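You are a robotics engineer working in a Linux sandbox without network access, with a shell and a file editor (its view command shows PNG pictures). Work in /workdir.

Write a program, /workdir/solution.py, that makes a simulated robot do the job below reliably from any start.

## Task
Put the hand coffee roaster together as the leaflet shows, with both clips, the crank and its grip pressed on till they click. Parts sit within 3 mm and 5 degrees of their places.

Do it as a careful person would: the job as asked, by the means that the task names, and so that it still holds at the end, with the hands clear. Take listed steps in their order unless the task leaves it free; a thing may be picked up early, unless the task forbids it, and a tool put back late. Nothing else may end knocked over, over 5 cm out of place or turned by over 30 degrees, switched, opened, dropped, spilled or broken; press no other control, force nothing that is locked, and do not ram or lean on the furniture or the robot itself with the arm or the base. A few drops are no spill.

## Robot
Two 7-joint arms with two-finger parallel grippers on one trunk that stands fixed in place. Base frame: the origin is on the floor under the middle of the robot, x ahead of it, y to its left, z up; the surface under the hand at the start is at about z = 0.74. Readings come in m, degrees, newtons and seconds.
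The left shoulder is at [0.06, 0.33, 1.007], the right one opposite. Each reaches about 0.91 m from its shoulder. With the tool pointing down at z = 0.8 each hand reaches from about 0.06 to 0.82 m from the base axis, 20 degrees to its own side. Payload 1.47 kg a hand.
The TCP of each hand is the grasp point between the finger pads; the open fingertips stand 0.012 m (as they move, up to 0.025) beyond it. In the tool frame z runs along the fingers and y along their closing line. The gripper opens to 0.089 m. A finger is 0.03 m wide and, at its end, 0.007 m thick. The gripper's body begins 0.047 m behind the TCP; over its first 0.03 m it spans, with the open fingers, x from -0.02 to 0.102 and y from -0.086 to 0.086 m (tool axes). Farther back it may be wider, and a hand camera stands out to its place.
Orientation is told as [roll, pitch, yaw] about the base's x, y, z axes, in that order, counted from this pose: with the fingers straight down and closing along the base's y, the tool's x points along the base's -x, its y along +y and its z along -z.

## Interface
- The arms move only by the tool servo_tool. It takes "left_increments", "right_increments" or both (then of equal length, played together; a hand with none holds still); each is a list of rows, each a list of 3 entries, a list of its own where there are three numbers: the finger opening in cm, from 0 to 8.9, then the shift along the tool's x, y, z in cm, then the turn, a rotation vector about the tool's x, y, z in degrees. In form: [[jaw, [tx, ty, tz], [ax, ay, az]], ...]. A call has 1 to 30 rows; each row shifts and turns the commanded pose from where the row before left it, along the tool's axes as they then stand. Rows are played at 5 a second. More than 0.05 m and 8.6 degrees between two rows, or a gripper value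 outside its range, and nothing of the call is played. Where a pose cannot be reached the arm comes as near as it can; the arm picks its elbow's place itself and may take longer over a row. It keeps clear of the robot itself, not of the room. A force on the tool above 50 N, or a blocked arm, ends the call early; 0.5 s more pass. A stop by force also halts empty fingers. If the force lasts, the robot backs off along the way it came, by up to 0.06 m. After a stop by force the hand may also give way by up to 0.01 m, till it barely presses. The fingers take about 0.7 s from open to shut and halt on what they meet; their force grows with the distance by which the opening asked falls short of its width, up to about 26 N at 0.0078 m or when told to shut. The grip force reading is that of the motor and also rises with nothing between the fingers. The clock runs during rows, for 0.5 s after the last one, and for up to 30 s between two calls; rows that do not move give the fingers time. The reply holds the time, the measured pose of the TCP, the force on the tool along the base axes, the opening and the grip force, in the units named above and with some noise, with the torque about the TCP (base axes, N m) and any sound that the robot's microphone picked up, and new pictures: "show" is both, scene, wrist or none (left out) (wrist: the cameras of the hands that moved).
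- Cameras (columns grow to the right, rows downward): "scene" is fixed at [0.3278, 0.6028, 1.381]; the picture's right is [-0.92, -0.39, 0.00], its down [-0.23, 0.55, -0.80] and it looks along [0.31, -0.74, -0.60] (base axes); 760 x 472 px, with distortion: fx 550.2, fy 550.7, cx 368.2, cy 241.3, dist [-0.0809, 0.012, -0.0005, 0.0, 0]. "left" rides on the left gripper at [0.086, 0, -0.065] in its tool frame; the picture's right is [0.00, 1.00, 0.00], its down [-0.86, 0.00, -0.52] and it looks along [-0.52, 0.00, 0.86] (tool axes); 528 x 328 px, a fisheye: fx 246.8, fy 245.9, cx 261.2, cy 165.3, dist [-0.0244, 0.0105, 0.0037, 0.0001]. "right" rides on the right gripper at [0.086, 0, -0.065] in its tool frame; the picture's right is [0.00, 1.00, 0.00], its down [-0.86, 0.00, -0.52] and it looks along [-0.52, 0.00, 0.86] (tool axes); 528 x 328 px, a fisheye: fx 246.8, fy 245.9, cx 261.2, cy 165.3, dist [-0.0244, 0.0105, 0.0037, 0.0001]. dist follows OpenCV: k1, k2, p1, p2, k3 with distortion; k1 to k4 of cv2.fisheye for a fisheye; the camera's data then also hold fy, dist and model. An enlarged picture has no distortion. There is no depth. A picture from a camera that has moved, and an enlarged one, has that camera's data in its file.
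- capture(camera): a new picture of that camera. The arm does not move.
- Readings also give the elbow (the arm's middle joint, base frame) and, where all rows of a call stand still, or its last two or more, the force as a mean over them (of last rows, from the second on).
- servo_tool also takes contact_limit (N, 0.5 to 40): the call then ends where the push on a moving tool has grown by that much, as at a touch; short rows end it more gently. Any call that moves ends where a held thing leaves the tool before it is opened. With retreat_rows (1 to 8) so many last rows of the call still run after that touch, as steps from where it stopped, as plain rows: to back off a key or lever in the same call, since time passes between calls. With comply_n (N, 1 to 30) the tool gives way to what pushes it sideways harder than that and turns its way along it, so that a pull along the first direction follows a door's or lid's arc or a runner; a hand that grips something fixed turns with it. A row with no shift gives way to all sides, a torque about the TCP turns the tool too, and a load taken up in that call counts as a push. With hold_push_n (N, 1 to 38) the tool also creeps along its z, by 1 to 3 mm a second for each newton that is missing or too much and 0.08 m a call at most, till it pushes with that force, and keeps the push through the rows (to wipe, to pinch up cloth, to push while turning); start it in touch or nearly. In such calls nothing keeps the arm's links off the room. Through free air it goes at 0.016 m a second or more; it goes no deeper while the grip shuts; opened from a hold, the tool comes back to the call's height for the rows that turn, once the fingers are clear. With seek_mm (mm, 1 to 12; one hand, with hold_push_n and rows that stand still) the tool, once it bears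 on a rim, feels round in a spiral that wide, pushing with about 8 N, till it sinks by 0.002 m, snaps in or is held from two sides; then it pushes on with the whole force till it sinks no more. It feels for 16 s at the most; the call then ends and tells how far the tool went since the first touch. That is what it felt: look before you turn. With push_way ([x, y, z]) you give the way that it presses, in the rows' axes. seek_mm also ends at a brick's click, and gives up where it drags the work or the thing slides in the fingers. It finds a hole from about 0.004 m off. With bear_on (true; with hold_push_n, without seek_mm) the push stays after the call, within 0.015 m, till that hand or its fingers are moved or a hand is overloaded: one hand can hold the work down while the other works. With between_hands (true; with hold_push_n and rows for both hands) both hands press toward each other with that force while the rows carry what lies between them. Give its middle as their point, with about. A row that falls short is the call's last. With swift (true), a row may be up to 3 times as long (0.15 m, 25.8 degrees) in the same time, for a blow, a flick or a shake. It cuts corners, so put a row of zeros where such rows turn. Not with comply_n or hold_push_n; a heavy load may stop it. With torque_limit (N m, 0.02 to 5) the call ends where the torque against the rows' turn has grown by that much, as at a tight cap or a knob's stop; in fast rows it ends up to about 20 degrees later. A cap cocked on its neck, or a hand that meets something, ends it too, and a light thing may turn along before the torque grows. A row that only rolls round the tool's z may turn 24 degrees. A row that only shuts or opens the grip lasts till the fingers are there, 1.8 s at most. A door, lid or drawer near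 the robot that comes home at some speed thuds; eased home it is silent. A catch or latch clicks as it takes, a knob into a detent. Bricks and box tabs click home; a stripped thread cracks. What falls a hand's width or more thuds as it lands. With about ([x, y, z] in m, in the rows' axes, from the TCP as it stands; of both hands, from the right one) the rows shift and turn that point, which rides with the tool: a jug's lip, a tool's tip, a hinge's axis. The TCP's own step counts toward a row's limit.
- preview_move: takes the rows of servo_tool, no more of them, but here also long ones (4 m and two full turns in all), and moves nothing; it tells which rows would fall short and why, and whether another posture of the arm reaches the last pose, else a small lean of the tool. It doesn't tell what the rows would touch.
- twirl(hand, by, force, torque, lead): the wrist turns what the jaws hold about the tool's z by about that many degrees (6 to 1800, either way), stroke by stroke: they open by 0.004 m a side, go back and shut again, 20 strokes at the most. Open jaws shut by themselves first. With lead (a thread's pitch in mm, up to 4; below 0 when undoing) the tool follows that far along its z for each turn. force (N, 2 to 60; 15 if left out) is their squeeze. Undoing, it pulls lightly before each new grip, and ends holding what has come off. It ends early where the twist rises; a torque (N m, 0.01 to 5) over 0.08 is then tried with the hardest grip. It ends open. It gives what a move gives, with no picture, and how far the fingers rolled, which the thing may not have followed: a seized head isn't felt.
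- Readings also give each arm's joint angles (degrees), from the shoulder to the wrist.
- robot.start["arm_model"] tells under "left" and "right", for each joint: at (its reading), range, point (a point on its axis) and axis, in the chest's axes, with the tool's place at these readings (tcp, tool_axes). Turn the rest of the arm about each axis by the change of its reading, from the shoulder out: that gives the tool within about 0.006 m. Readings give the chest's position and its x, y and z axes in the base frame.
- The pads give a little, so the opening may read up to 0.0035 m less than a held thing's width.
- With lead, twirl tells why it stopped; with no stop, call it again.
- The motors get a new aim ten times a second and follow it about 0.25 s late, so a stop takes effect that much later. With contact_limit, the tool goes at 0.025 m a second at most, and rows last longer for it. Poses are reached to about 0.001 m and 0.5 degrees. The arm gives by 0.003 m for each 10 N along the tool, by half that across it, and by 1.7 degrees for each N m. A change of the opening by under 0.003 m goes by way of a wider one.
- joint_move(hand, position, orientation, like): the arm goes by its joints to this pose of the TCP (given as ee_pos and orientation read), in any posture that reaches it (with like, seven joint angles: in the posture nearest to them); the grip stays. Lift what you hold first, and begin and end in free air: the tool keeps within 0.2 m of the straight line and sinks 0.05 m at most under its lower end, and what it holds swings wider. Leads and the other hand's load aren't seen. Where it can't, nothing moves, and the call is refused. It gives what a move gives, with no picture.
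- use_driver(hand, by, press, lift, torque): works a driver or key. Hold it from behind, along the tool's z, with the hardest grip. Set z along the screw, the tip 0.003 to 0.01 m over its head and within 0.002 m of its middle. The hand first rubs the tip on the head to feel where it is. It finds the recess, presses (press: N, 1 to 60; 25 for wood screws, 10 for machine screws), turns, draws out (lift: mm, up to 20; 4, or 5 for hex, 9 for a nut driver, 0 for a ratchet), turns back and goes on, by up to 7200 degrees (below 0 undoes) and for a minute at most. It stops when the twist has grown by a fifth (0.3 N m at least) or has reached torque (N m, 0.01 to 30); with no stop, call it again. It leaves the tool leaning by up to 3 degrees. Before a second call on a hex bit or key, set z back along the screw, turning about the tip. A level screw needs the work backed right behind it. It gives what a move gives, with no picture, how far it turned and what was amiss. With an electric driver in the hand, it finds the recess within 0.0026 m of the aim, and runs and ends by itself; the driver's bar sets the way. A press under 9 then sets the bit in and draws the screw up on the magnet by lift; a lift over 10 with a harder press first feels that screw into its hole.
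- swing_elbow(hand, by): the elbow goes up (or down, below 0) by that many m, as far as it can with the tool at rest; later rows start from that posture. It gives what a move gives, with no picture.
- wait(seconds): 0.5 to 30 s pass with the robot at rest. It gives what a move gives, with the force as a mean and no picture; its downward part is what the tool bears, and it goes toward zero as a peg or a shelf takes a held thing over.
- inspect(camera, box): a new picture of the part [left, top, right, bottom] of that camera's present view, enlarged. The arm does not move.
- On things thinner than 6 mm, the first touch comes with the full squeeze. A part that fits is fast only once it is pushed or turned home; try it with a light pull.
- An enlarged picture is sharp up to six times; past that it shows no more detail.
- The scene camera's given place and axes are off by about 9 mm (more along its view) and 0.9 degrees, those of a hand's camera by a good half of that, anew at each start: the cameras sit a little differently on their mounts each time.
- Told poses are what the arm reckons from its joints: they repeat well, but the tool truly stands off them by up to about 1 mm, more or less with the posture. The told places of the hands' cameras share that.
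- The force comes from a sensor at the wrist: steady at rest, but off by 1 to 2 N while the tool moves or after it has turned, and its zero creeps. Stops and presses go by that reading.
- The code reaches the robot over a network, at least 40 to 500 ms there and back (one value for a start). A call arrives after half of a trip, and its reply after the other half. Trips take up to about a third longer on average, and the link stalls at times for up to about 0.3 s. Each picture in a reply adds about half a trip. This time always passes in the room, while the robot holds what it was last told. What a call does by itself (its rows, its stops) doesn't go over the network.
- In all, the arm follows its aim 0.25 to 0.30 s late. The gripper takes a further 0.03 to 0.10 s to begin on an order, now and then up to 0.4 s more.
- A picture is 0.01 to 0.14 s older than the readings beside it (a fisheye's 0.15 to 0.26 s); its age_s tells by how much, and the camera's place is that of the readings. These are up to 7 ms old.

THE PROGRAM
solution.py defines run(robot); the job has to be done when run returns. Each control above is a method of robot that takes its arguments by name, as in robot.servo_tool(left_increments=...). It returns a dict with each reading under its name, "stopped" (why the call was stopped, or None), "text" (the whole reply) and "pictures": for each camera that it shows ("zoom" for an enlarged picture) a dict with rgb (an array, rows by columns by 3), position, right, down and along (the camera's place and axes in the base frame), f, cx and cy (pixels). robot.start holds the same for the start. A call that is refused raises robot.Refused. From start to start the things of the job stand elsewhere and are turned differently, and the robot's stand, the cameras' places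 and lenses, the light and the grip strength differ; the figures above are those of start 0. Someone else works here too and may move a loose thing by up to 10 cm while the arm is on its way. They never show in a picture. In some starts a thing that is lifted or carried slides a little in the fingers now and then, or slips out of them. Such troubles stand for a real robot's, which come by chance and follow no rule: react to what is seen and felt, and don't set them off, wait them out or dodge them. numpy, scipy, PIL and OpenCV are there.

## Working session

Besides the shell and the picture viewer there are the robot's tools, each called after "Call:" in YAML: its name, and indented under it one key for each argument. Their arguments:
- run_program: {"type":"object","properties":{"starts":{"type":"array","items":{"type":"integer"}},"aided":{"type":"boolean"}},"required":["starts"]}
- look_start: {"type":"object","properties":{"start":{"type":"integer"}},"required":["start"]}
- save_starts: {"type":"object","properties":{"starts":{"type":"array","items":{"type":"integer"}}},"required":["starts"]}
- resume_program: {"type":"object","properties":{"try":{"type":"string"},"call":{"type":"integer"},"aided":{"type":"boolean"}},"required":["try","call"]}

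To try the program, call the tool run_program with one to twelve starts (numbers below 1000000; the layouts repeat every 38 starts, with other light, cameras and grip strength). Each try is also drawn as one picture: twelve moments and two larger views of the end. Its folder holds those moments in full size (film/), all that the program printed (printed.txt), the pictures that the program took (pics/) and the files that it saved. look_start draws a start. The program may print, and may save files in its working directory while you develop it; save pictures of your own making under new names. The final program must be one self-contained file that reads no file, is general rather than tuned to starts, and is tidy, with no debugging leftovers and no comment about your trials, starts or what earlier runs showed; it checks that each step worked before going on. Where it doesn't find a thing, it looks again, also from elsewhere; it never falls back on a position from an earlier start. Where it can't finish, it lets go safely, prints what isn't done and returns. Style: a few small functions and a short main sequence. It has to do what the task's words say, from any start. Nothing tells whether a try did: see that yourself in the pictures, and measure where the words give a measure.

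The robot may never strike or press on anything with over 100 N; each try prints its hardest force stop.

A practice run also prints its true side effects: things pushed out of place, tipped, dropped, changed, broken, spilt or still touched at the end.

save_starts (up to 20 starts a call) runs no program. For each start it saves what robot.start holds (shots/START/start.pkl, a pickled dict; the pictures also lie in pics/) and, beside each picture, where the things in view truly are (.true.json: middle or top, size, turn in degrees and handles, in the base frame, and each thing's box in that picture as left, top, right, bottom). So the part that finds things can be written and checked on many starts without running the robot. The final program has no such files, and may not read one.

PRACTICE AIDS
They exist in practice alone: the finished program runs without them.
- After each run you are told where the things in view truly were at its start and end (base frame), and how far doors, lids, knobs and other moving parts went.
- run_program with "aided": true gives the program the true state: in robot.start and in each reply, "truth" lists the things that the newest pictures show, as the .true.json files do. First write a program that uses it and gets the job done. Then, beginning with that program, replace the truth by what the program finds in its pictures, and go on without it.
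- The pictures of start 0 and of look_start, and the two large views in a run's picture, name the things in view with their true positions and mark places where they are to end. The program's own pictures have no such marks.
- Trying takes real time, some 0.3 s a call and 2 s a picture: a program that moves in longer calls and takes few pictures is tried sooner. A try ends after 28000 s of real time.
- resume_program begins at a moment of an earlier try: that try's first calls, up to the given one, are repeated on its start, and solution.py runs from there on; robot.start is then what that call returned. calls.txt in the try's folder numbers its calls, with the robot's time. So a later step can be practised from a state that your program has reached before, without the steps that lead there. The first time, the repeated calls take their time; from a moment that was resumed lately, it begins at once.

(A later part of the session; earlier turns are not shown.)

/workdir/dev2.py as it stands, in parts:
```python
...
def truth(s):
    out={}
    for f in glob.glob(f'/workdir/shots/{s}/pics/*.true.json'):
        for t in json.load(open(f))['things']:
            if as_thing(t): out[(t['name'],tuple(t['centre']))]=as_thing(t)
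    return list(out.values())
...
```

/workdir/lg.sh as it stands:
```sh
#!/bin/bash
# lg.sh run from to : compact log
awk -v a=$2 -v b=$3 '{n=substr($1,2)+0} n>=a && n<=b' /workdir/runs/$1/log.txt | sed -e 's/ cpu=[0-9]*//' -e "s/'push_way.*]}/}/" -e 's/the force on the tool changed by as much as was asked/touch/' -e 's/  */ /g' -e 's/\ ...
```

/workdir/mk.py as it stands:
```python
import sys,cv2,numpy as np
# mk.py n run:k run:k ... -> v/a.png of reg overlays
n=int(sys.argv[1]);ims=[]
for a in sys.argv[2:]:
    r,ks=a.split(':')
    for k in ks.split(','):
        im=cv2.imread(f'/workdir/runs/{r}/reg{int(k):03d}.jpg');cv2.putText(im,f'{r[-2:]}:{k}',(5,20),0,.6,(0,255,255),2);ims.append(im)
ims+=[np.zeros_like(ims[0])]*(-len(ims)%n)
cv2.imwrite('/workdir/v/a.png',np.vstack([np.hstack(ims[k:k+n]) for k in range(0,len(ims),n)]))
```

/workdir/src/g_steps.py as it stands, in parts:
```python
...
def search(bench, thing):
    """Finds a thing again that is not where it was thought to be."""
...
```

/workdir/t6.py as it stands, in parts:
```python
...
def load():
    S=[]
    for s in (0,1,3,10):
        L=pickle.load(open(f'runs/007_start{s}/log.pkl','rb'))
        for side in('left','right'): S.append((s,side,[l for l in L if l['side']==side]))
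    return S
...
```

```bash
cd /workdir && W=175 ./lg.sh 011_start18 224 262; echo; W=175 ./lg.sh 011_start7 257 280
```

```text
[224 t=416] REG 167 look_at_roaster base 8 moved [-0.5 0.3 0. 0. 0. -0.3] at [604.5 42.2 754. ] sup 0.47
[224 t=416] REG 172 check_seated wind shield 1 moved [0.6 1.2 -0.2 -0. 0.2 -0. ] at [640.5 44.5 775.6] sup 0.76
[224 t=416] astray [-1.1 0.7 0. ]
[224 t=416] TRUE wind shield minus believed [0.5 -0.5 0.2] tilt 0 yaw 92 -88
[224 t=416] ===== (8, 'wind shield')
[224 t=416] plan wind shield left w 3 grasp [-1.3 0. 52.7 0. -20. -0. ] posture [597.8 65.4 68. ] [476.2 36.6 92.8]
[225 t=422] servo r 18 p [309.3 -419.6 1000.6] [0.2 0.1 102.7] F [0.6 0.2 0.2] gap 88.3 0.0 
[226 t=426] servo l 11 p [714. 262. 853.6] [0.2 -19.9 -101.5] F [-0.2 0. 0.2] gap 10.8 0.1 
[227 t=426] REG 173 confirm wind shield 1 moved [-2.6 -0.8 0. 0. 0. -0.1] at [711.3 259.3 771.8] sup 0.84
[228 t=427] servo l 2 p [712.1 260.5 821.1] [-0.1 -20. -102. ] F [0. 0. 0.2] gap 10.8 0.0 
[229 t=429] servo l 6 {cl: 5} p [710.9 259.7 799.1] [-0.1 -20. -102. ] F [0.1 -0.1 0. ] gap 10.8 0.1 
[230 t=430] servo l 2 p [711.6 261.1 798.2] [0. -19.9 -101.5] F [0.3 -0.1 0. ] gap 10.8 0.0 
[231 t=431] servo l 2 p [711.6 260.9 798.2] [0. -19.9 -101.5] F [0.6 0. 0.1] gap 2.9 25.2 
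[232 t=433] servo l 4 p [712.1 261.2 853.6] [0. -19.9 -101.5] F [0.2 0. -0.5] gap 2.9 25.0 
[233 t=436] servo l 14 p [567.6 42.8 846.1] [0.2 -20.2 -88.3] F [0. -0.1 -0.7] gap 2.9 25.1 
[234 t=444] servo r 30 p [365.5 -258.5 980.2] [0.2 -0.1 -125. ] F [0.6 0.5 -0.3] gap 88.3 0.1 
[235 t=450] servo r 25 p [428. -73.8 956.9] [0.1 0.1 9.9] F [0.8 0.7 0.5] gap 88.3 0.1 
[237 t=450] REG 174 look_at_roaster base 9 moved [0. -0. 0. 0. 0. -0.2] at [604.6 42.2 754. ] sup 0.53
[237 t=450] REG 179 align wind shield 1 moved [-0.6 2. 0.3 0.2 -0.1 0. ] at [567.5 43.3 819.6] sup 0.78
[237 t=450] GOAL [569.4 40.7 802.3] [-15.6 -16. -87.4]
[238 t=454] servo l 7 {cl: 6} p [569.8 40.5 824.1] [0.2 -20.2 -88.3] F [0. -0.1 -0.4] gap 2.9 25.0 
[240 t=454] REG 180 look_at_roaster base 9 moved [0.3 0.1 0. 0. 0. 0.1] at [604.9 42.3 754. ] sup 0.56
[240 t=454] REG 185 align wind shield 1 moved [-0.7 2.3 -2. 0.4 0.1 -0.1] at [569.9 41.1 795.5] sup 0.78
[240 t=454] GOAL [569.5 40.8 804.4] [-15.6 -16.3 -87.2]
[241 t=457] servo l 2 p [569.3 41. 826.8] [-0.6 -20.4 -88. ] F [0. 0.1 -0.7] gap 2.9 25.0 
[242 t=460] servo l 12 {cl: 3.5} p [570. 41. 806.9] [0.4 -20.3 -88.4] F [-0.2 0. 0.2] gap 2.9 24.7 STOP stopped in row 11 (left hand): touch; 
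[243 t=462] servo l 6 {cl: 6} p [569.4 41.3 826.1] [0.1 -20.7 -88.3] F [0. -0.2 -0.8] gap 2.9 24.6 
[245 t=462] REG 186 look_at_roaster base 9 moved [-0.3 -0.1 0. 0. 0. -0.1] at [604.6 42.2 754. ] sup 0.56
[245 t=462] REG 191 align wind shield 1 moved [-0.4 2. 0.1 0.1 -0.4 0. ] at [569.4 41.4 799.5] sup 0.70
[245 t=462] GOAL [569.4 40.8 802.4] [-15.8 -15.7 -87.3]
[246 t=464] servo l 2 p [569.2 40.4 823.9] [-0.1 -20. -88.2] F [0.2 0. -1. ] gap 2.9 24.6 
[247 t=466] servo l 12 {cl: 3.5} p [569.1 40.9 814.1] [-0.8 -20.1 -88. ] F [0.4 0.2 -0.1] gap 2.9 25.0 STOP stopped in row 7 (left hand): touch; 
[248 t=468] servo l 5 {cl: 6} p [569.8 39.9 824. ] [-0.5 -20.3 -88.1] F [0. 0. -0.9] gap 2.9 25.5 
[250 t=468] REG 192 look_at_roaster base 9 moved [0.2 0.1 0. 0. 0. 0. ] at [604.8 42.3 754. ] sup 0.57
[250 t=468] REG 197 align wind shield 1 moved [-0.7 2.1 0.3 0.1 -0.1 -0.1] at [569.3 40.2 797.7] sup 0.76
[250 t=468] GOAL [569.7 40.9 802.1] [-15.5 -15.9 -87.1]
[251 t=471] servo l 2 p [568.7 41.5 823.7] [0.1 -20.1 -88.3] F [-0.2 0.2 -0.8] gap 2.9 25.2 
[252 t=474] servo l 12 {cl: 3.5} p [570.5 40.7 807. ] [-0.2 -19.9 -88.2] F [-0.1 0.3 0.4] gap 2.9 24.4 STOP stopped in row 11 (left hand): touch; 
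[253 t=476] servo l 6 {cl: 6} p [568.8 41.1 823.8] [-0.1 -20.5 -88.2] F [-0.1 -0.1 -0.8] gap 2.9 25.2 
[255 t=476] REG 198 look_at_roaster base 9 moved [0. -0. 0. 0. 0. 0.] at [604.8 42.3 754. ] sup 0.58
[255 t=476] REG 203 align wind shield 1 moved [-0.9 1.7 0.7 -0. -0.2 -0.2] at [568.3 40.9 797.9] sup 0.72
[255 t=476] GOAL [570. 41.1 801.7] [-15.5 -15.7 -87.1]
[256 t=479] servo l 2 p [569.7 41.4 824.6] [-0.3 -19.8 -87.6] F [-0.1 -0.2 -0.9] gap 2.9 25.2 
[257 t=481] servo l 12 {cl: 3.5} p [570. 42.3 807.1] [-0.2 -19.8 -88.1] F [0.3 0. 0.5] gap 2.9 24.9 STOP stopped in row 10 (left hand): touch; 
[258 t=483] servo l 6 {cl: 6} p [569.3 42.3 824.1] [-0.3 -19.8 -88.1] F [0. 0. -1.] gap 2.9 25.0 
[260 t=483] REG 204 look_at_roaster base 9 moved [-0.1 -0. 0. 0. 0. -0. ] at [604.8 42.2 754. ] sup 0.57
[260 t=483] REG 209 align wind shield 1 moved [-0.6 0.7 0.5 0.2 -0.1 -0.1] at [569. 41.8 798. ] sup 0.79
[260 t=483] GOAL [569.6 41.9 801.9] [-15.6 -15.9 -87.2]
[261 t=486] servo l 2 p [569.2 40.8 824. ] [-0.1 -20.5 -88.2] F [0.1 0. -0.9] gap 2.9 25.1 
[262 t=489] servo l 12 {cl: 3.5} p [569.3 41.1 806.8] [0.3 -20. -88.3] F [0.2 0.5 0.3] gap 2.9 24.6 STOP stopped in row 10 (left hand): touch; 
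[262 t=489] TROUBLE in insert the wind shield stops 5 mm short of its seat
[262 t=489] TROUBLE in fit_part the wind shield stops 5 mm short of its seat

[257 t=463] REG 164 look_at_roaster base 8 moved [-0.5 0.2 0. 0. 0. -0. ] at [460.8 -8.7 754. ] sup 0.53
[257 t=463] REG 169 check_seated wind shield 1 moved [0.5 0.1 -0.1 -0. 0.1 -0.1] at [496.1 -14.7 775.7] sup 0.79
[257 t=463] astray [-0.2 0.5 0. ]
[257 t=463] TRUE wind shield minus believed [-1.1 -0.3 0.2] tilt 0 yaw -100 -100
[257 t=463] ===== (8, 'wind shield')
[257 t=463] plan wind shield left w 3 grasp [-1.3 -0. 52.7 0. -20. 0. ] posture [586.3 56.5 83.7] [389. 30. 86.4]
[258 t=468] servo r 17 p [309.8 -420.7 1001. ] [0.1 -0.2 135.7] F [-0.1 -0.2 -0.1] gap 88.7 0.1 
[259 t=475] servo l 30 p [653.7 145.5 858.2] [9.3 -5.6 -144.2] F [1.8 0.5 0.3] gap 11.2 0.1 
[260 t=479] servo l 16 p [724.7 219.4 853.5] [0.2 -19.9 -86.8] F [0.9 0.8 -0.1] gap 11.2 0.1 
[261 t=479] REG 170 confirm wind shield 1 moved [-0.7 1.5 0. 0. 0. 0.3] at [723.7 219.8 771.8] sup 0.76
[262 t=480] servo l 2 p [723.1 220.9 820.6] [-0.4 -20.2 -86.2] F [1.1 1.1 0.5] gap 11.2 0.1 
[263 t=482] servo l 6 {cl: 5} p [723.5 221.7 798.6] [0.3 -20. -86.4] F [-0.2 0. 0. ] gap 11.2 0.1 
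[264 t=483] servo l 2 p [723.2 220.8 798.7] [0.4 -20. -86.4] F [-0.3 0. -0.1] gap 11.2 0.1 
[265 t=484] servo l 2 p [723.4 220.6 799.2] [-0.1 -19.8 -86.3] F [0.1 -0.5 0.6] gap 2.9 18.4 
[266 t=486] servo l 4 p [723.7 220.5 854. ] [-0.1 -20.1 -86.7] F [0.1 -0.1 -0.8] gap 2.9 18.1 
[267 t=490] servo l 18 p [426.2 -1.6 844.5] [-0.1 -19.9 -99.8] F [0.4 0.3 -1. ] gap 2.9 18.2 
[268 t=498] servo r 30 p [294.5 -243.1 974.9] [0. -0.1 -84.4] F [0.4 -1. 0.1] gap 88.7 0.0 
[269 t=504] servo r 26 p [282.3 -102.8 954.5] [0. 0.1 20. ] F [1.1 -2.3 0.3] gap 88.7 0.0 
[271 t=504] REG 171 look_at_roaster base 9 moved [0.1 1. 0. 0. 0. 0.1] at [460.9 -7.6 754. ] sup 0.50
[271 t=504] REG 176 align wind shield 1 moved [0.2 -1.9 1.1 0.3 0. 0.1] at [426.4 -3.1 817.9] sup 0.72
[271 t=504] GOAL [425.8 0.2 802.4] [-17.7 -14.9 -98.8]
[272 t=508] servo l 7 {cl: 6} p [426.5 -0.3 824.9] [0.3 -20. -100. ] F [0.3 -0.1 -0.5] gap 2.9 18.1 
[274 t=508] REG 177 look_at_roaster base 9 moved [0.2 0.1 0. 0. 0. -0. ] at [461.1 -7.6 754. ] sup 0.49
[274 t=508] REG 182 align wind shield 1 moved [-0. -2. 0.9 -0.1 -0.3 0.2] at [426.4 -1.6 798.2] sup 0.68
[274 t=508] GOAL [426.6 -0.2 802.5] [-17.6 -14.3 -98.9]
[275 t=510] servo l 2 p [426.7 0. 824.1] [-0.3 -20.4 -99.7] F [0. -0.1 -0.8] gap 2.9 18.5 
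[276 t=512] servo l 12 {cl: 3.5} p [426.3 -0.8 806.7] [-0.2 -19.9 -100.3] F [0. 0. 0.3] gap 2.9 18.0 STOP stopped in row 10 (left hand): touch; 
[277 t=514] servo l 6 {cl: 6} p [427.4 -0.2 824.6] [-0.7 -19.7 -100.1] F [0. 0.1 -1. ] gap 2.9 18.2 
[279 t=514] REG 183 look_at_roaster base 9 moved [-0.3 -0.1 0. 0. 0. 0. ] at [460.8 -7.7 754. ] sup 0.48
[279 t=514] REG 188 align wind shield 1 moved [-0.1 -2.6 0.6 0.3 -0.2 0.3] at [426.9 -2.1 797.5] sup 0.77
[279 t=514] GOAL [426.2 0.7 802.8] [-17.9 -14.8 -99. ]
[280 t=516] servo l 2 p [426. 0.9 825. ] [-0.1 -20.5 -100. ] F [-0.1 0.4 -0.6] gap 2.9 18.5 
```

```bash
cd /workdir && python3 - <<'E'
import re,glob,collections
# per part: list of 'short' values at every insertion push
for s in (3,4,5,7,8,9,14,15,16,17,18,19):
    L=open(f'runs/011_start{s}/log.txt').read().split('\n')
    out=[];goal=None;cur=None
    for l in L:
        if '=====' in l: cur=[l.split("'")[1][:6]];out.append(cur)
        m=re.search(r'GOAL \[([^\]]*)\]',l)
        if m: goal=[float(x) for x in m.group(1).split()]
        if "'contact_limit': 3.5" in l:
            p=[float(x) for x in re.search(r' p \[([^\]]*)\]',l).group(1).split()]
            d=p[2]-goal[2] if cur[0] not in('crank','grip') else p[1]-goal[1]
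            cur.append(f"{abs(d):.0f}"+('*' if 'snap' in l else '') if abs(d)>2 or 'snap' in l else '.')
        if 'TROUBLE in fit_part' in l: cur.append('T')
    print(s,' | '.join(' '.join(c) for c in out))
E
```

```text
3 chaff  . | burner . | wick . | flame  . | snuffe . | stand 18 17 . | stand . | wind s . | wind s . | bearin . | bearin 23 24 . | drum . | clip 0* | clip T 1* | crank 2 | grip 12
4 chaff  . | burner T . | wick . | flame  4 | snuffe . | stand . | stand . | wind s . | wind s T 23 25 24 21 16 T 7 12 12 11 17 T | bearin . | bearin . | drum . | clip 0* | clip T T T | crank 3 | grip 2
5 chaff  . | burner . | wick . | flame  . | snuffe . | stand 3 | stand 2 | wind s 12 13 . | wind s . | bearin . | bearin . | drum . | clip 8 0* | clip 1* | crank 2 | grip 12
7 chaff  5 . | burner . | wick . | flame  T . | snuffe . | stand . | stand . | wind s 2 | wind s 4 4 4 5 17 T . | bearin . | bearin . | drum . | clip 1* | clip 0* | crank . | grip .
8 chaff  . | burner . | wick . | flame  T 2 | snuffe . | stand . | stand . | wind s 13 . | wind s 12 4 17 4 12 T 4 4 4 4 17 T . | bearin . | bearin . | drum . | clip 0* | clip . | crank T
9 chaff  . | burner . | wick . | flame  . | snuffe . | stand 15 . | stand . | wind s 2 . | wind s . | bearin 24 . | bearin . | drum . | clip 0* | clip 8 0* | crank 2 | grip T
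14 chaff  15 19 20 4 4 T 16 17 16 14 16 T 17 15 14 16 12 T | burner T . | wick . | flame  3 | snuffe 2 | stand . | stand . | wind s 18 19 19 19 17 T 12 . | wind s 20 . . | bearin 17 6 4 3 16 T 43 43 42 39 42 T 37 43 38 40 37 T
15 chaff  . | burner . | wick . | flame  . | snuffe . | stand . | stand . | wind s . | wind s 5 5 5 5 4 T 17 12 12 4 13 T 3 16 19 4 19 T | bearin . | bearin . | drum . | clip 1* | clip 0* | crank 2 | grip 3
16 chaff  . | burner . | wick . | flame  . | snuffe . | stand 18 16 17 18 16 T 18 16 17 . | stand 17 . | wind s 18 18 . | wind s 12 12 . | bearin . | bearin 24 22 16 23 . | drum . | clip 9 0* | clip 1* | crank . | grip 3
17 chaff  . | burner . | wick . | flame  . | snuffe . | stand T
18 chaff  . | burner . | wick . | flame  . | snuffe . | stand . | stand . | wind s 2 11 . | wind s 2 12 5 5 5 T 5 4 17 3 4 T 18 4 13 4 3 T | bearin . | bearin . | drum . | clip T T T | clip 5 | crank . | grip T
19 chaff  19 . | burner . | wick . | flame  . | snuffe T . | stand . | stand . | wind s 18 13 13 . | wind s 18 8 . | bearin . | bearin . | drum . | clip 1* | clip 0* | crank 2 | grip 2
```

```bash
cd /workdir && python3 mk.py 1 011_start18:185,172 && for s in 3 4 5 7 8 9 14 15 16 18 19; do grep -h "plan wind" runs/011_start$s/log.txt | sed -e 's/.*plan wind shield//' -e 's/  */ /g' | cut -c1-110 | sed "s/^/$s /"; done
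```

```text
3  left w 3 grasp [ 2.4 0. 62.7 0. 10. -0. ] posture [491.6 46.7 99.2] [498.3 54.5 133.9]
3  left w 3 grasp [ -1.3 -0. 52.7 -0. -20. -0. ] posture [542.1 56.5 65.8] [476. 60.2 -34.4]
4  left w 3 grasp [ 1.7 0. 58.7 15.7 -0. 179.3] posture [578.7 60.4 -68.5] [523. 58.1 -37.6]
4  left w 3 grasp [ 2.4 0. 62.7 15.7 -0. 179.3] posture [615.4 67.8 -70.7] [480.5 54.6 -31.9]
4  left w 3 grasp [ -2.4 0. 62.7 0. -10. -0. ] posture [596.9 59.3 93.1] [480.5 54.6 -31.9]
4  left w 3 grasp [ 1.7 0. 58.7 15.7 -0. 179.3] posture [615.3 67.5 -70.3] [479. 54. -31.6]
5  left w 3 grasp [ 1.7 0. 58.7 15.7 -0. 179.3] posture [575.9 60.1 -67.6] [437.8 47.3 -51.7]
5  left w 3 grasp [ 1.7 0. 58.7 15.7 -0. 179.3] posture [611.9 66.8 -69.7] [379.1 43.8 -46.8]
7  left w 3 grasp [ 2.4 -0. 62.7 15.7 -0. 179.3] posture [575.5 60.5 -67.4] [506.9 54.4 -52. ]
7  left w 3 grasp [ -1.3 -0. 52.7 0. -20. 0. ] posture [586.3 56.5 83.7] [389. 30. 86.4]
7  left w 3 grasp [ -3.4 -0. 58.3 -0. -20. 0. ] posture [585. 56.6 84.3] [387.5 30.7 86.9]
8  left w 3 grasp [ 1.7 0. 58.7 0. 10. -0. ] posture [504.5 51.5 118.4] [574.7 62. 121.6]
8  left w 3 grasp [ -1.3 0. 52.7 0. -20. -0. ] posture [509.5 45.5 80.7] [462.2 37.5 86.8]
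8  left w 3 grasp [ -1.3 0. 52.7 -0. -20. 0. ] posture [509.1 45.6 80.5] [462.7 37.4 87.1]
8  left w 3 grasp [ -2.4 0. 62.7 -15.7 0. 179.3] posture [513.9 46.6 -86.3] [473.5 40.7 -76.7]
9  left w 3 grasp [ 2.4 0. 62.7 -0. 10. 0. ] posture [482.8 44.6 93.8] [487. 39.6 -62.6]
9  left w 3 grasp [ 4.8 0. 62.1 31.3 -0. 177.3] posture [520.1 50.5 -75.2] [528.6 67.5 -33.5]
14  left w 3 grasp [ 3.3 -0. 67.6 0. 10. -0. ] posture [471.3 46.8 106.8] [579.4 64.6 126.6]
14  left w 3 grasp [ -6.5 0. 66.8 0. -20. 0. ] posture [469.3 48.4 67.6] [519.7 43.6 93.9]
14  left w 3 grasp [ -1.3 0. 52.7 -0. -20. -0. ] posture [506. 50.1 69.2] [459.5 35.1 91.7]
15  left w 3 grasp [ -2.4 0. 62.7 -15.7 0. 179.3] posture [516.9 44.8 -75. ] [458.2 38.3 -71.7]
15  left w 3 grasp [ -1.3 0. 52.7 0. -20. 0. ] posture [539.9 45.2 91.7] [384.1 28.1 89.6]
15  left w 3 grasp [ -1.3 0. 52.7 -0. -20. 0. ] posture [541.2 45.6 91.1] [478.7 59.6 -37.2]
15  left w 3 grasp [ -9.6 0. 57.4 -0. -10. -0. ] posture [550.9 49.1 103.2] [392.4 31.7 109.5]
16  left w 3 grasp [ 2.4 0. 62.7 -0. 10. -0. ] posture [522.5 55.1 123.7] [475.3 36.8 -52.2]
16  left w 3 grasp [ 1.7 0. 58.7 15.7 -0. 179.3] posture [555.3 58.6 -58.5] [502.8 56.7 -30. ]
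18  left w 3 grasp [ 1.7 0. 58.7 15.7 -0. 179.3] posture [543.1 51.7 -84.8] [553.4 49.1 107.8]
18  left w 3 grasp [ -1.3 0. 52.7 0. -20. -0. ] posture [597.8 65.4 68. ] [476.2 36.6 92.8]
18  left w 3 grasp [ 1.3 0. 52.7 0. 20. -0. ] posture [580.4 58.7 104. ] [476.5 36.6 -87.2]
18  left w 3 grasp [ 1.3 0. 52.7 -0. 20. 0. ] posture [578.9 58. 103.3] [476.3 36.6 -87.2]
19  left w 3 grasp [ -2.4 -0. 62.7 -15.7 0. 179.3] posture [ 460.6 47. -116.4] [546.4 44.7 -48.9]
19  left w 3 grasp [ -2.4 0. 62.7 -15.7 0. 179.3] posture [ 496.3 50.3 -114.5] [500.7 38.4 -44.3]
```

View /workdir/v/a.png

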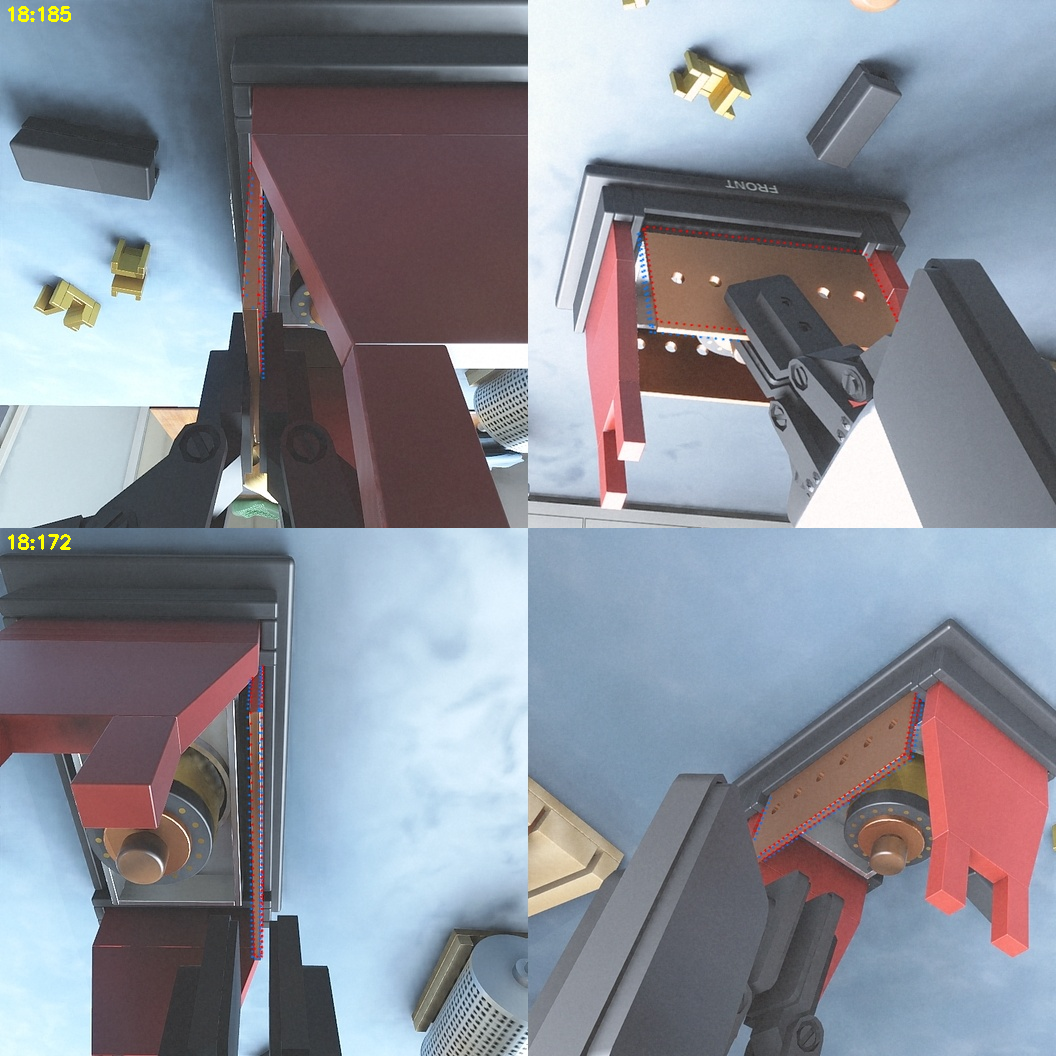

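```bash
cd /workdir && grep -n "corr\|=====" runs/011_start14/log.txt | head -4 | cut -c1-220; W=165 ./lg.sh 011_start14 78 112 | grep -v "look_at_roaster\|servo . 2 p"; echo; grep -n "corr" runs/011_start16/log.txt | cut -c1-220;  grep "=====" runs/011_start16/log.txt | sed -n 6,7p
```

```text
52:[44 t=87 cpu=14]   corr [[-3.46, 3.64, -2.86, 0.15, 0.09, -0.25], [-1.89, 4.24, 9.32, 0.98, 0.25, -0.11]] base [549.2 -14.3 740. ] -94.85524207870014
53:[44 t=87 cpu=14] ===== (0, 'chaff pan')
224:[192 t=322 cpu=40] ===== (1, 'burner cup')
263:[223 t=387 cpu=48] ===== (2, 'wick')
[79 t=136] REG 45 align chaff pan 1 moved [-0.1 2.4 2.7 1.2 -0.2 0. ] at [550.2 -15.5 784.1] sup 0.43
[79 t=136] GOAL [548.7 -8. 783.5] [-0.9 1. 85. ]
[81 t=140] servo r 12 {cl: 3.5} p [548.9 -5.8 787.3] [-0.1 1.1 85.1] F [-0.3 -0.2 0.2] gap 58.0 27.5 STOP stopped in row 10 (right hand): touch; 
[81 t=140] TROUBLE in insert the chaff pan stops 4 mm short of its seat
[81 t=140] TROUBLE in fit_part the chaff pan stops 4 mm short of its seat
[82 t=144] servo l 12 p [309.7 420. 1000. ] [-0.1 0.1 -45.5] F [-0.7 -0.4 1.1] gap 88.4 0.2 
[83 t=146] servo r 7 p [548.7 -6.1 842.5] [0.4 1.5 85.1] F [0.2 -0.2 -1.3] gap 58.0 28.0 
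[84 t=148] servo r 12 p [621.5 -263.5 830.8] [-0.4 -0.3 98.5] F [-0.2 0.1 -1. ] gap 58.0 27.8 
[85 t=150] servo r 6 p [622. -262.8 783.9] [-0.1 -0.3 99.1] F [-0.2 0.2 -0.7] gap 58.0 28.2 
[86 t=152] servo r 6 {cl: 4} p [622.2 -262.7 776.6] [-0.1 -0.2 99. ] F [-0.2 0.3 2.3] gap 58.0 27.7 
[88 t=155] servo r 5 p [622. -262.5 829.7] [-0.1 -0.1 99. ] F [0. -0.2 -0.1] gap 66.4 0.1 
[88 t=155] SEARCH chaff pan believed [622.9 -268.5 753.9] true [(array([624., -271., 751.]), 0)]
[89 t=159] servo r 15 p [589.3 -228. 935.7] [0.2 -0.1 29.8] F [1. -0.7 -2.6] gap 66.4 0.1 
[91 t=163] servo r 18 p [636.2 -291.6 935.6] [0.2 0. 119.9] F [0. 0.3 0.3] gap 66.4 0.0 
[93 t=168] servo r 20 p [623.2 -241.5 935. ] [-0.1 0.1 -129.9] F [-0.2 -0.1 0.6] gap 66.4 0.0 
[94 t=168] plan chaff pan right w 58 grasp [0. -0. 36.6 0. -0. 180. ] posture [491.4 42.3 93. ] [506.7 45.2 52.3]
[95 t=171] servo r 12 p [623.8 -271.3 832.4] [-0.1 -0.1 -81. ] F [0.2 -0.2 -0.6] gap 66.4 0.1 
[96 t=171] REG 46 confirm chaff pan 1 moved [-1.6 -2.4 0.2 0. 0. 0.1] at [622.4 -273.4 751.2] sup 0.36
[98 t=174] servo r 6 {cl: 5} p [622. -273.2 776.1] [0. -0.1 -81. ] F [0. -0.2 0.1] gap 66.4 0.0 
[101 t=178] servo r 4 p [621.6 -274. 831.9] [0.1 0.1 -80.7] F [0. -0.2 -1.4] gap 58.0 27.9 
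[102 t=182] servo r 12 p [549.3 -14.2 830.4] [0.1 0.1 -94.6] F [-0.3 0.2 -0.7] gap 58.0 27.8 
[103 t=185] servo l 13 p [441.6 172.3 874.2] [0.1 0.1 -60. ] F [-1.5 0. 1.4] gap 88.4 0.0 
[105 t=185] REG 52 align chaff pan 1 moved [-0.2 3.6 3.2 -3.3 0.1 0.2] at [549.5 -11.3 807.6] sup 0.42
[105 t=185] GOAL [549.1 -19. 783.6] [2.6 2.6 -94.9]
[106 t=189] servo r 8 {cl: 6} p [549.2 -19.8 804.9] [-0.4 3.1 -94.9] F [-0.4 -0.1 -1.2] gap 58.0 28.0 
[108 t=189] REG 58 align chaff pan 1 moved [-0.6 1. 0.4 -2. 0.1 -0.4] at [550. -18.3 779.3] sup 0.41
[108 t=189] GOAL [548.5 -15.7 786.7] [1.6 1.6 -94.4]
[110 t=193] servo r 12 {cl: 3.5} p [549.1 -15.3 802.7] [0.2 2.5 -94.4] F [-0.3 -0.2 0.6] gap 58.0 27.7 STOP stopped in row 6 (right hand): touch; 
[111 t=194] servo r 4 {cl: 6} p [547.3 -15.1 808. ] [-0.1 1.7 -94.5] F [-0.1 0.3 -1.4] gap 58.0 27.6 

52:[44 t=87 cpu=13]   corr [[-3.53, 0.33, 8.39, 0.49, -0.57, -0.16], [3.97, -0.92, -3.31, -0.08, 0.34, 0.14]] base [495.2 -20.9 740. ] -78.02640216188529
[150 t=267 cpu=37] ===== (5, 'stand')
[235 t=401 cpu=57] ===== (6, 'stand')
```

```bash
cd /workdir && W=165 ./lg.sh 011_start16 150 200 | grep  "REG\|GOAL\|3.5}" | grep -v look_at;  python3 mk.py 1 011_start14:52,58
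```

```text
[150 t=267] REG 103 check_seated snuffer lid 1 moved [-0.4 0. -0.1 -0. 0.1 -0. ] at [494. -21.7 794.3] sup 0.68
[153 t=275] REG 104 confirm stand 1 moved [-2.8 0.3 0.1 0. 0. 0.2] at [692.7 216.7 802.1] sup 0.69
[162 t=291] REG 110 align stand 1 moved [-0.1 0.3 0.5 0.5 -0.1 0.2] at [482.4 36.6 847.6] sup 0.65
[162 t=291] GOAL [483. 40.6 865.3] [-0.3 0.5 101.3]
[165 t=295] REG 116 align stand 1 moved [-0.1 0.6 0.9 0.5 -0.1 0.3] at [483. 39.2 828.8] sup 0.70
[165 t=295] GOAL [482.7 40.6 864.7] [-0.2 0.5 101.1]
[167 t=299] servo l 12 {cl: 3.5} p [482.3 39.6 883. ] [0.1 0.6 100.8] F [-0.1 -0.3 0.1] gap 44.0 27.1 STOP stopped in row 5 (left hand): touch; 
[170 t=300] REG 122 align stand 1 moved [-0.3 0.4 1.1 0.5 -0. 0.3] at [481.6 39.5 828. ] sup 0.71
[170 t=300] GOAL [482.7 40.4 864.7] [-0.3 0.5 101.1]
[172 t=305] servo l 12 {cl: 3.5} p [482.5 40. 881.2] [-0.1 0.1 101.2] F [-0.5 -0.2 -1. ] gap 44.0 27.3 STOP stopped in row 5 (left hand): touch; 
[175 t=306] REG 128 align stand 1 moved [-0. 0.6 1. 0.4 -0.1 0.3] at [482.5 38.4 827.7] sup 0.72
[175 t=306] GOAL [482.8 40.4 864.8] [-0.2 0.4 101.1]
[177 t=310] servo l 12 {cl: 3.5} p [482.6 40.6 881.4] [0.2 0.5 100.9] F [0.3 0.1 0. ] gap 44.0 27.6 STOP stopped in row 5 (left hand): touch; 
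[180 t=312] REG 134 align stand 1 moved [0. 0.6 0.9 0.5 -0.1 0.3] at [481.9 38. 828.3] sup 0.70
[180 t=312] GOAL [482.9 40.7 864.9] [-0.3 0.5 101. ]
[182 t=316] servo l 12 {cl: 3.5} p [482.5 39.2 882.7] [0.1 0.4 100.9] F [0. 0.2 0.2] gap 44.0 27.9 STOP stopped in row 6 (left hand): touch; 
[185 t=317] REG 140 align stand 1 moved [-0.1 0.3 0.8 0.5 -0.1 0.3] at [482.4 38.9 829.2] sup 0.70
[185 t=317] GOAL [482.9 40.5 864.8] [-0.3 0.4 100.9]
[187 t=322] servo l 12 {cl: 3.5} p [483. 40.3 881. ] [0.2 0.4 101.2] F [0.6 0.2 -0.3] gap 44.0 28.1 STOP stopped in row 6 (left hand): touch; 
```

View /workdir/v/a.png

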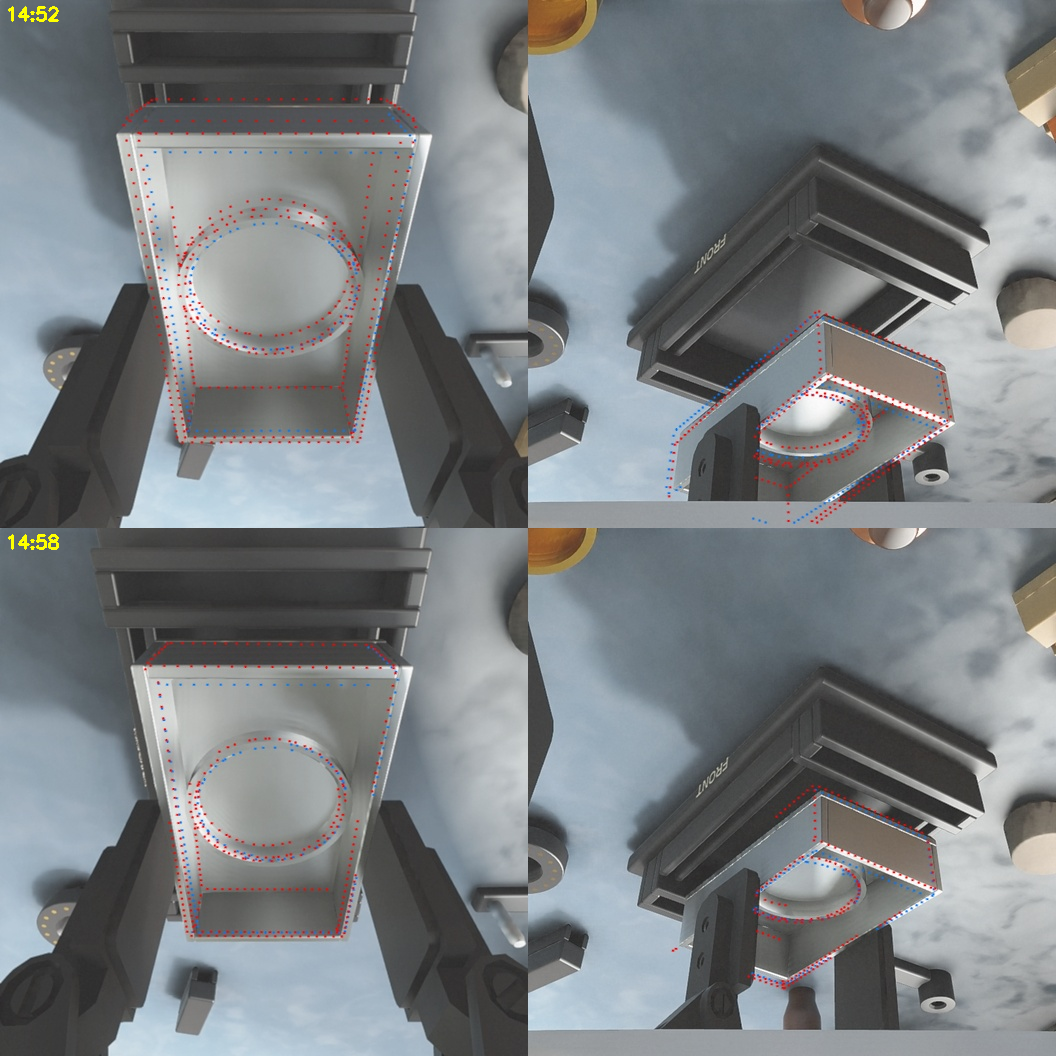

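```bash
cd /workdir && python3 - <<'E'
import pickle
for s in (3,4,5,7,9,15,16,18,19):
    T=pickle.load(open(f'runs/011_start{s}/truth.pkl','rb'))
    k=[n for n in T if 'roaster crank' in n][0]; d=[n for n in T if 'steel drum' in n][0]; b=[n for n in T if 'roaster base' in n][0]
    out=[];last=None
    for n,c,y,t in T[k]:
        cur=(tuple(round(1000*a) for a in c),y,t)
        if cur!=last and c[2]>.78: out.append(f'{n}:{cur[0]} y{y} t{t}')
        last=cur
    print(s,'base',T[b][-1][1:], 'drum',T[d][-1][1:]);print('   ',' | '.join(out[-7:]))
E
grep -h "plan crank\|plan grip" runs/011_start{3,4,5,7,9,15,16,18,19}/log.txt | sed -e 's/  */ /g' | cut -c1-150
```

```text
3 base ([0.47, 0.02, 0.754], -90.0, 0) drum ([0.47, 0.014, 0.847], 180.0, 90)
    461:(471, -65, 829) y103.0 t90 | 462:(471, -65, 829) y102.0 t90 | 464:(471, -66, 829) y137.0 t90 | 465:(472, -63, 829) y88.0 t91 | 466:(470, -67, 829) y138.0 t90 | 467:(470, -67, 829) y135.0 t90 | 468:(470, -69, 829) y76.0 t90
4 base ([0.421, -0.07, 0.754], -90.0, 0) drum ([0.421, -0.076, 0.847], -179.0, 90)
    532:(422, -155, 829) y135.0 t90 | 533:(422, -155, 829) y134.0 t90 | 534:(422, -155, 829) y154.0 t90 | 535:(423, -153, 829) y104.0 t91 | 536:(422, -156, 829) y180.0 t90 | 537:(422, -155, 829) y180.0 t90 | 538:(422, -159, 829) y176.0 t90
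5 base ([0.42, 0.05, 0.754], -100.0, 0) drum ([0.42, 0.044, 0.847], 170.0, 90)
    424:(406, -34, 830) y165.0 t90 | 425:(406, -34, 830) y167.0 t90 | 426:(406, -34, 830) y165.0 t90 | 430:(406, -34, 829) y166.0 t90 | 431:(407, -32, 829) y127.0 t91 | 432:(406, -34, 830) y168.0 t90 | 434:(406, -38, 829) y167.0 t90
7 base ([0.46, -0.009, 0.754], -100.0, 0) drum ([0.461, -0.015, 0.847], 170.0, 90)
    507:(446, -92, 830) y160.0 t90 | 508:(446, -93, 830) y173.0 t90 | 512:(446, -93, 830) y172.0 t90 | 514:(447, -91, 829) y145.0 t90 | 515:(446, -93, 830) y164.0 t90 | 516:(446, -93, 830) y165.0 t90 | 517:(446, -96, 829) y83.0 t90
9 base ([0.538, 0.038, 0.754], -80.0, 0) drum ([0.54, 0.033, 0.847], -171.0, 90)
    397:(553, -51, 829) y-55.0 t89 | 399:(553, -50, 829) y-55.0 t89 | 404:(553, -50, 829) y-53.0 t89 | 405:(553, -44, 829) y35.0 t90 | 406:(552, -50, 829) y10.0 t90 | 407:(553, -47, 829) y26.0 t90 | 408:(553, -49, 829) y-174.0 t90
15 base ([0.439, -0.031, 0.754], -100.0, 0) drum ([0.439, -0.037, 0.847], 170.0, 90)
    547:(425, -116, 830) y166.0 t90 | 548:(425, -116, 830) y167.0 t90 | 549:(425, -116, 830) y16.0 t90 | 550:(426, -113, 829) y63.0 t91 | 551:(425, -116, 829) y16.0 t90 | 552:(425, -116, 829) y15.0 t90 | 553:(425, -118, 829) y164.0 t90
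16 base ([0.495, -0.022, 0.754], -78.0, 0) drum ([0.497, -0.027, 0.847], -168.0, 90)
    527:(514, -105, 830) y-153.0 t90 | 528:(514, -105, 830) y-154.0 t90 | 529:(514, -105, 830) y-153.0 t90 | 530:(514, -105, 830) y-156.0 t90 | 531:(513, -104, 830) y178.0 t90 | 532:(513, -105, 830) y-165.0 t90 | 534:(514, -108, 829) y-172.0 t90
18 base ([0.605, 0.043, 0.754], -88.0, 0) drum ([0.606, 0.036, 0.847], -178.0, 90)
    504:(608, -66, 830) y-108.0 t89 | 505:(610, -47, 830) y-92.0 t88 | 506:(609, -45, 830) y-92.0 t89 | 514:(610, -40, 830) y-141.0 t90 | 515:(609, -43, 830) y-168.0 t90 | 516:(609, -43, 830) y-173.0 t90 | 517:(609, -47, 829) y174.0 t90
19 base ([0.544, -0.075, 0.754], -78.0, 0) drum ([0.545, -0.081, 0.847], -168.0, 90)
    441:(561, -159, 829) y-175.0 t90 | 443:(561, -159, 829) y-174.0 t90 | 447:(562, -159, 829) y-172.0 t90 | 448:(562, -157, 829) y154.0 t90 | 449:(561, -159, 829) y-169.0 t90 | 450:(562, -159, 829) y-169.0 t90 | 451:(562, -162, 829) y-171.0 t90
[406 t=764 cpu=94] plan crank right w 20 grasp [ 4.5 -0. 31.5 0. -10. 0. ] posture [533.4 56.2 -30.4] [387.2 80.4 157.5]
[439 t=829 cpu=101] plan grip right w 22 grasp [ -2.5 2.5 39.7 -7.9 -19. -44.5] posture [521.4 41.6 87.9] [379.3 70.4 156.1]
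[461 t=1036 cpu=117] plan crank right w 20 grasp [ 3.7 0. 32.1 -15.7 0. -179.3] posture [519.7 52.5 -44.9] [606.5 69.1 -25.2]
[474 t=1068 cpu=117] plan crank right w 20 grasp [ 4.5 0. 31.5 15.7 -0. -179.3] posture [532.4 36.8 -36.2] [348.3 84.7 -18. ]
[508 t=1152 cpu=124] plan grip right w 22 grasp [ 3.4 -0.9 39.7 28.7 -3.8 162.7] posture [528.7 65.8 -25.1] [347.5 75.3 160.2]
[367 t=678 cpu=94] plan crank right w 20 grasp [ 4.5 0. 31.5 15.7 -0. -179.3] posture [545.5 44.7 -76.3] [294. 75.9 -13.2]
[401 t=758 cpu=101] plan grip right w 22 grasp [ -1.3 -4.7 43.5 13.1 -17. 74.2] posture [534. 41.7 -93.5] [308.3 68. 147.3]
[438 t=816 cpu=105] plan crank right w 20 grasp [ 0. 0. 34.4 0. -0. 90. ] posture [ 350.4 29.4 -108.3] [429.1 35.7 -53. ]
[451 t=847 cpu=106] plan crank right w 20 grasp [ 4.5 0. 31.5 15.7 0. -179.3] posture [401.6 23.9 50.7] [321.8 77.9 -16.1]
[484 t=912 cpu=113] plan grip right w 22 grasp [ -1.3 -4.7 43.5 13.1 -17. 74.2] posture [ 554.7 40.9 -104.1] [337.8 70.7 144.5]
[366 t=725 cpu=93] plan crank right w 20 grasp [ 0. -11.9 32.6 7.9 -7.9 89.8] posture [274.8 23.5 -82.6] [263.1 35.2 20.7]
[379 t=754 cpu=93] plan crank right w 20 grasp [ 4.5 -0. 31.5 15.7 -0. -179.3] posture [236.6 31.2 138.2] [497.2 85.5 -34. ]
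[411 t=819 cpu=101] plan grip right w 22 grasp [ 1.6 -0.9 40.2 13.1 -3.5 149.5] posture [506.4 53. -36.6] [501.6 85.3 148.9]
[487 t=1015 cpu=112] plan crank right w 20 grasp [ 4.5 0. 31.5 15.7 -0. -179.3] posture [271.5 14.8 -56.4] [306.3 79.4 -14.8]
[520 t=1093 cpu=118] plan grip right w 22 grasp [ 4.7 -1.3 43.5 28.7 -3.8 162.7] posture [540. 65.5 -34.9] [324.2 72.3 145.9]
[456 t=782 cpu=123] plan crank right w 20 grasp [ -0. -4.1 34. 7.9 7.9 -89.8] posture [631.7 55.1 -12.8] [294.8 36.6 158.1]
[469 t=814 cpu=123] plan crank right w 20 grasp [ 4.5 0. 31.5 0. -10. -0. ] posture [239.1 18.6 -95.6] [475.8 90. 149.8]
[502 t=880 cpu=131] plan grip right w 22 grasp [ 0. 4.9 43.5 -15.7 -15.7 -89. ] posture [352.3 41.9 47.7] [492.1 85.4 132.1]
[487 t=960 cpu=121] plan crank right w 20 grasp [ 4.5 0. 31.5 15.7 -0. -179.3] posture [ 521.4 49.4 -116.7] [516.1 81.4 -37. ]
[387 t=715 cpu=102] plan crank right w 20 grasp [ 4.5 0. 31.5 15.7 -0. -179.3] posture [467.7 28.5 32.4] [525.3 95.2 -34.9]
[419 t=784 cpu=110] plan grip right w 22 grasp [ 2.5 0. 44.1 15.7 -0. 179.3] posture [301.9 39.4 -15.7] [533.1 94.8 147.2]
```

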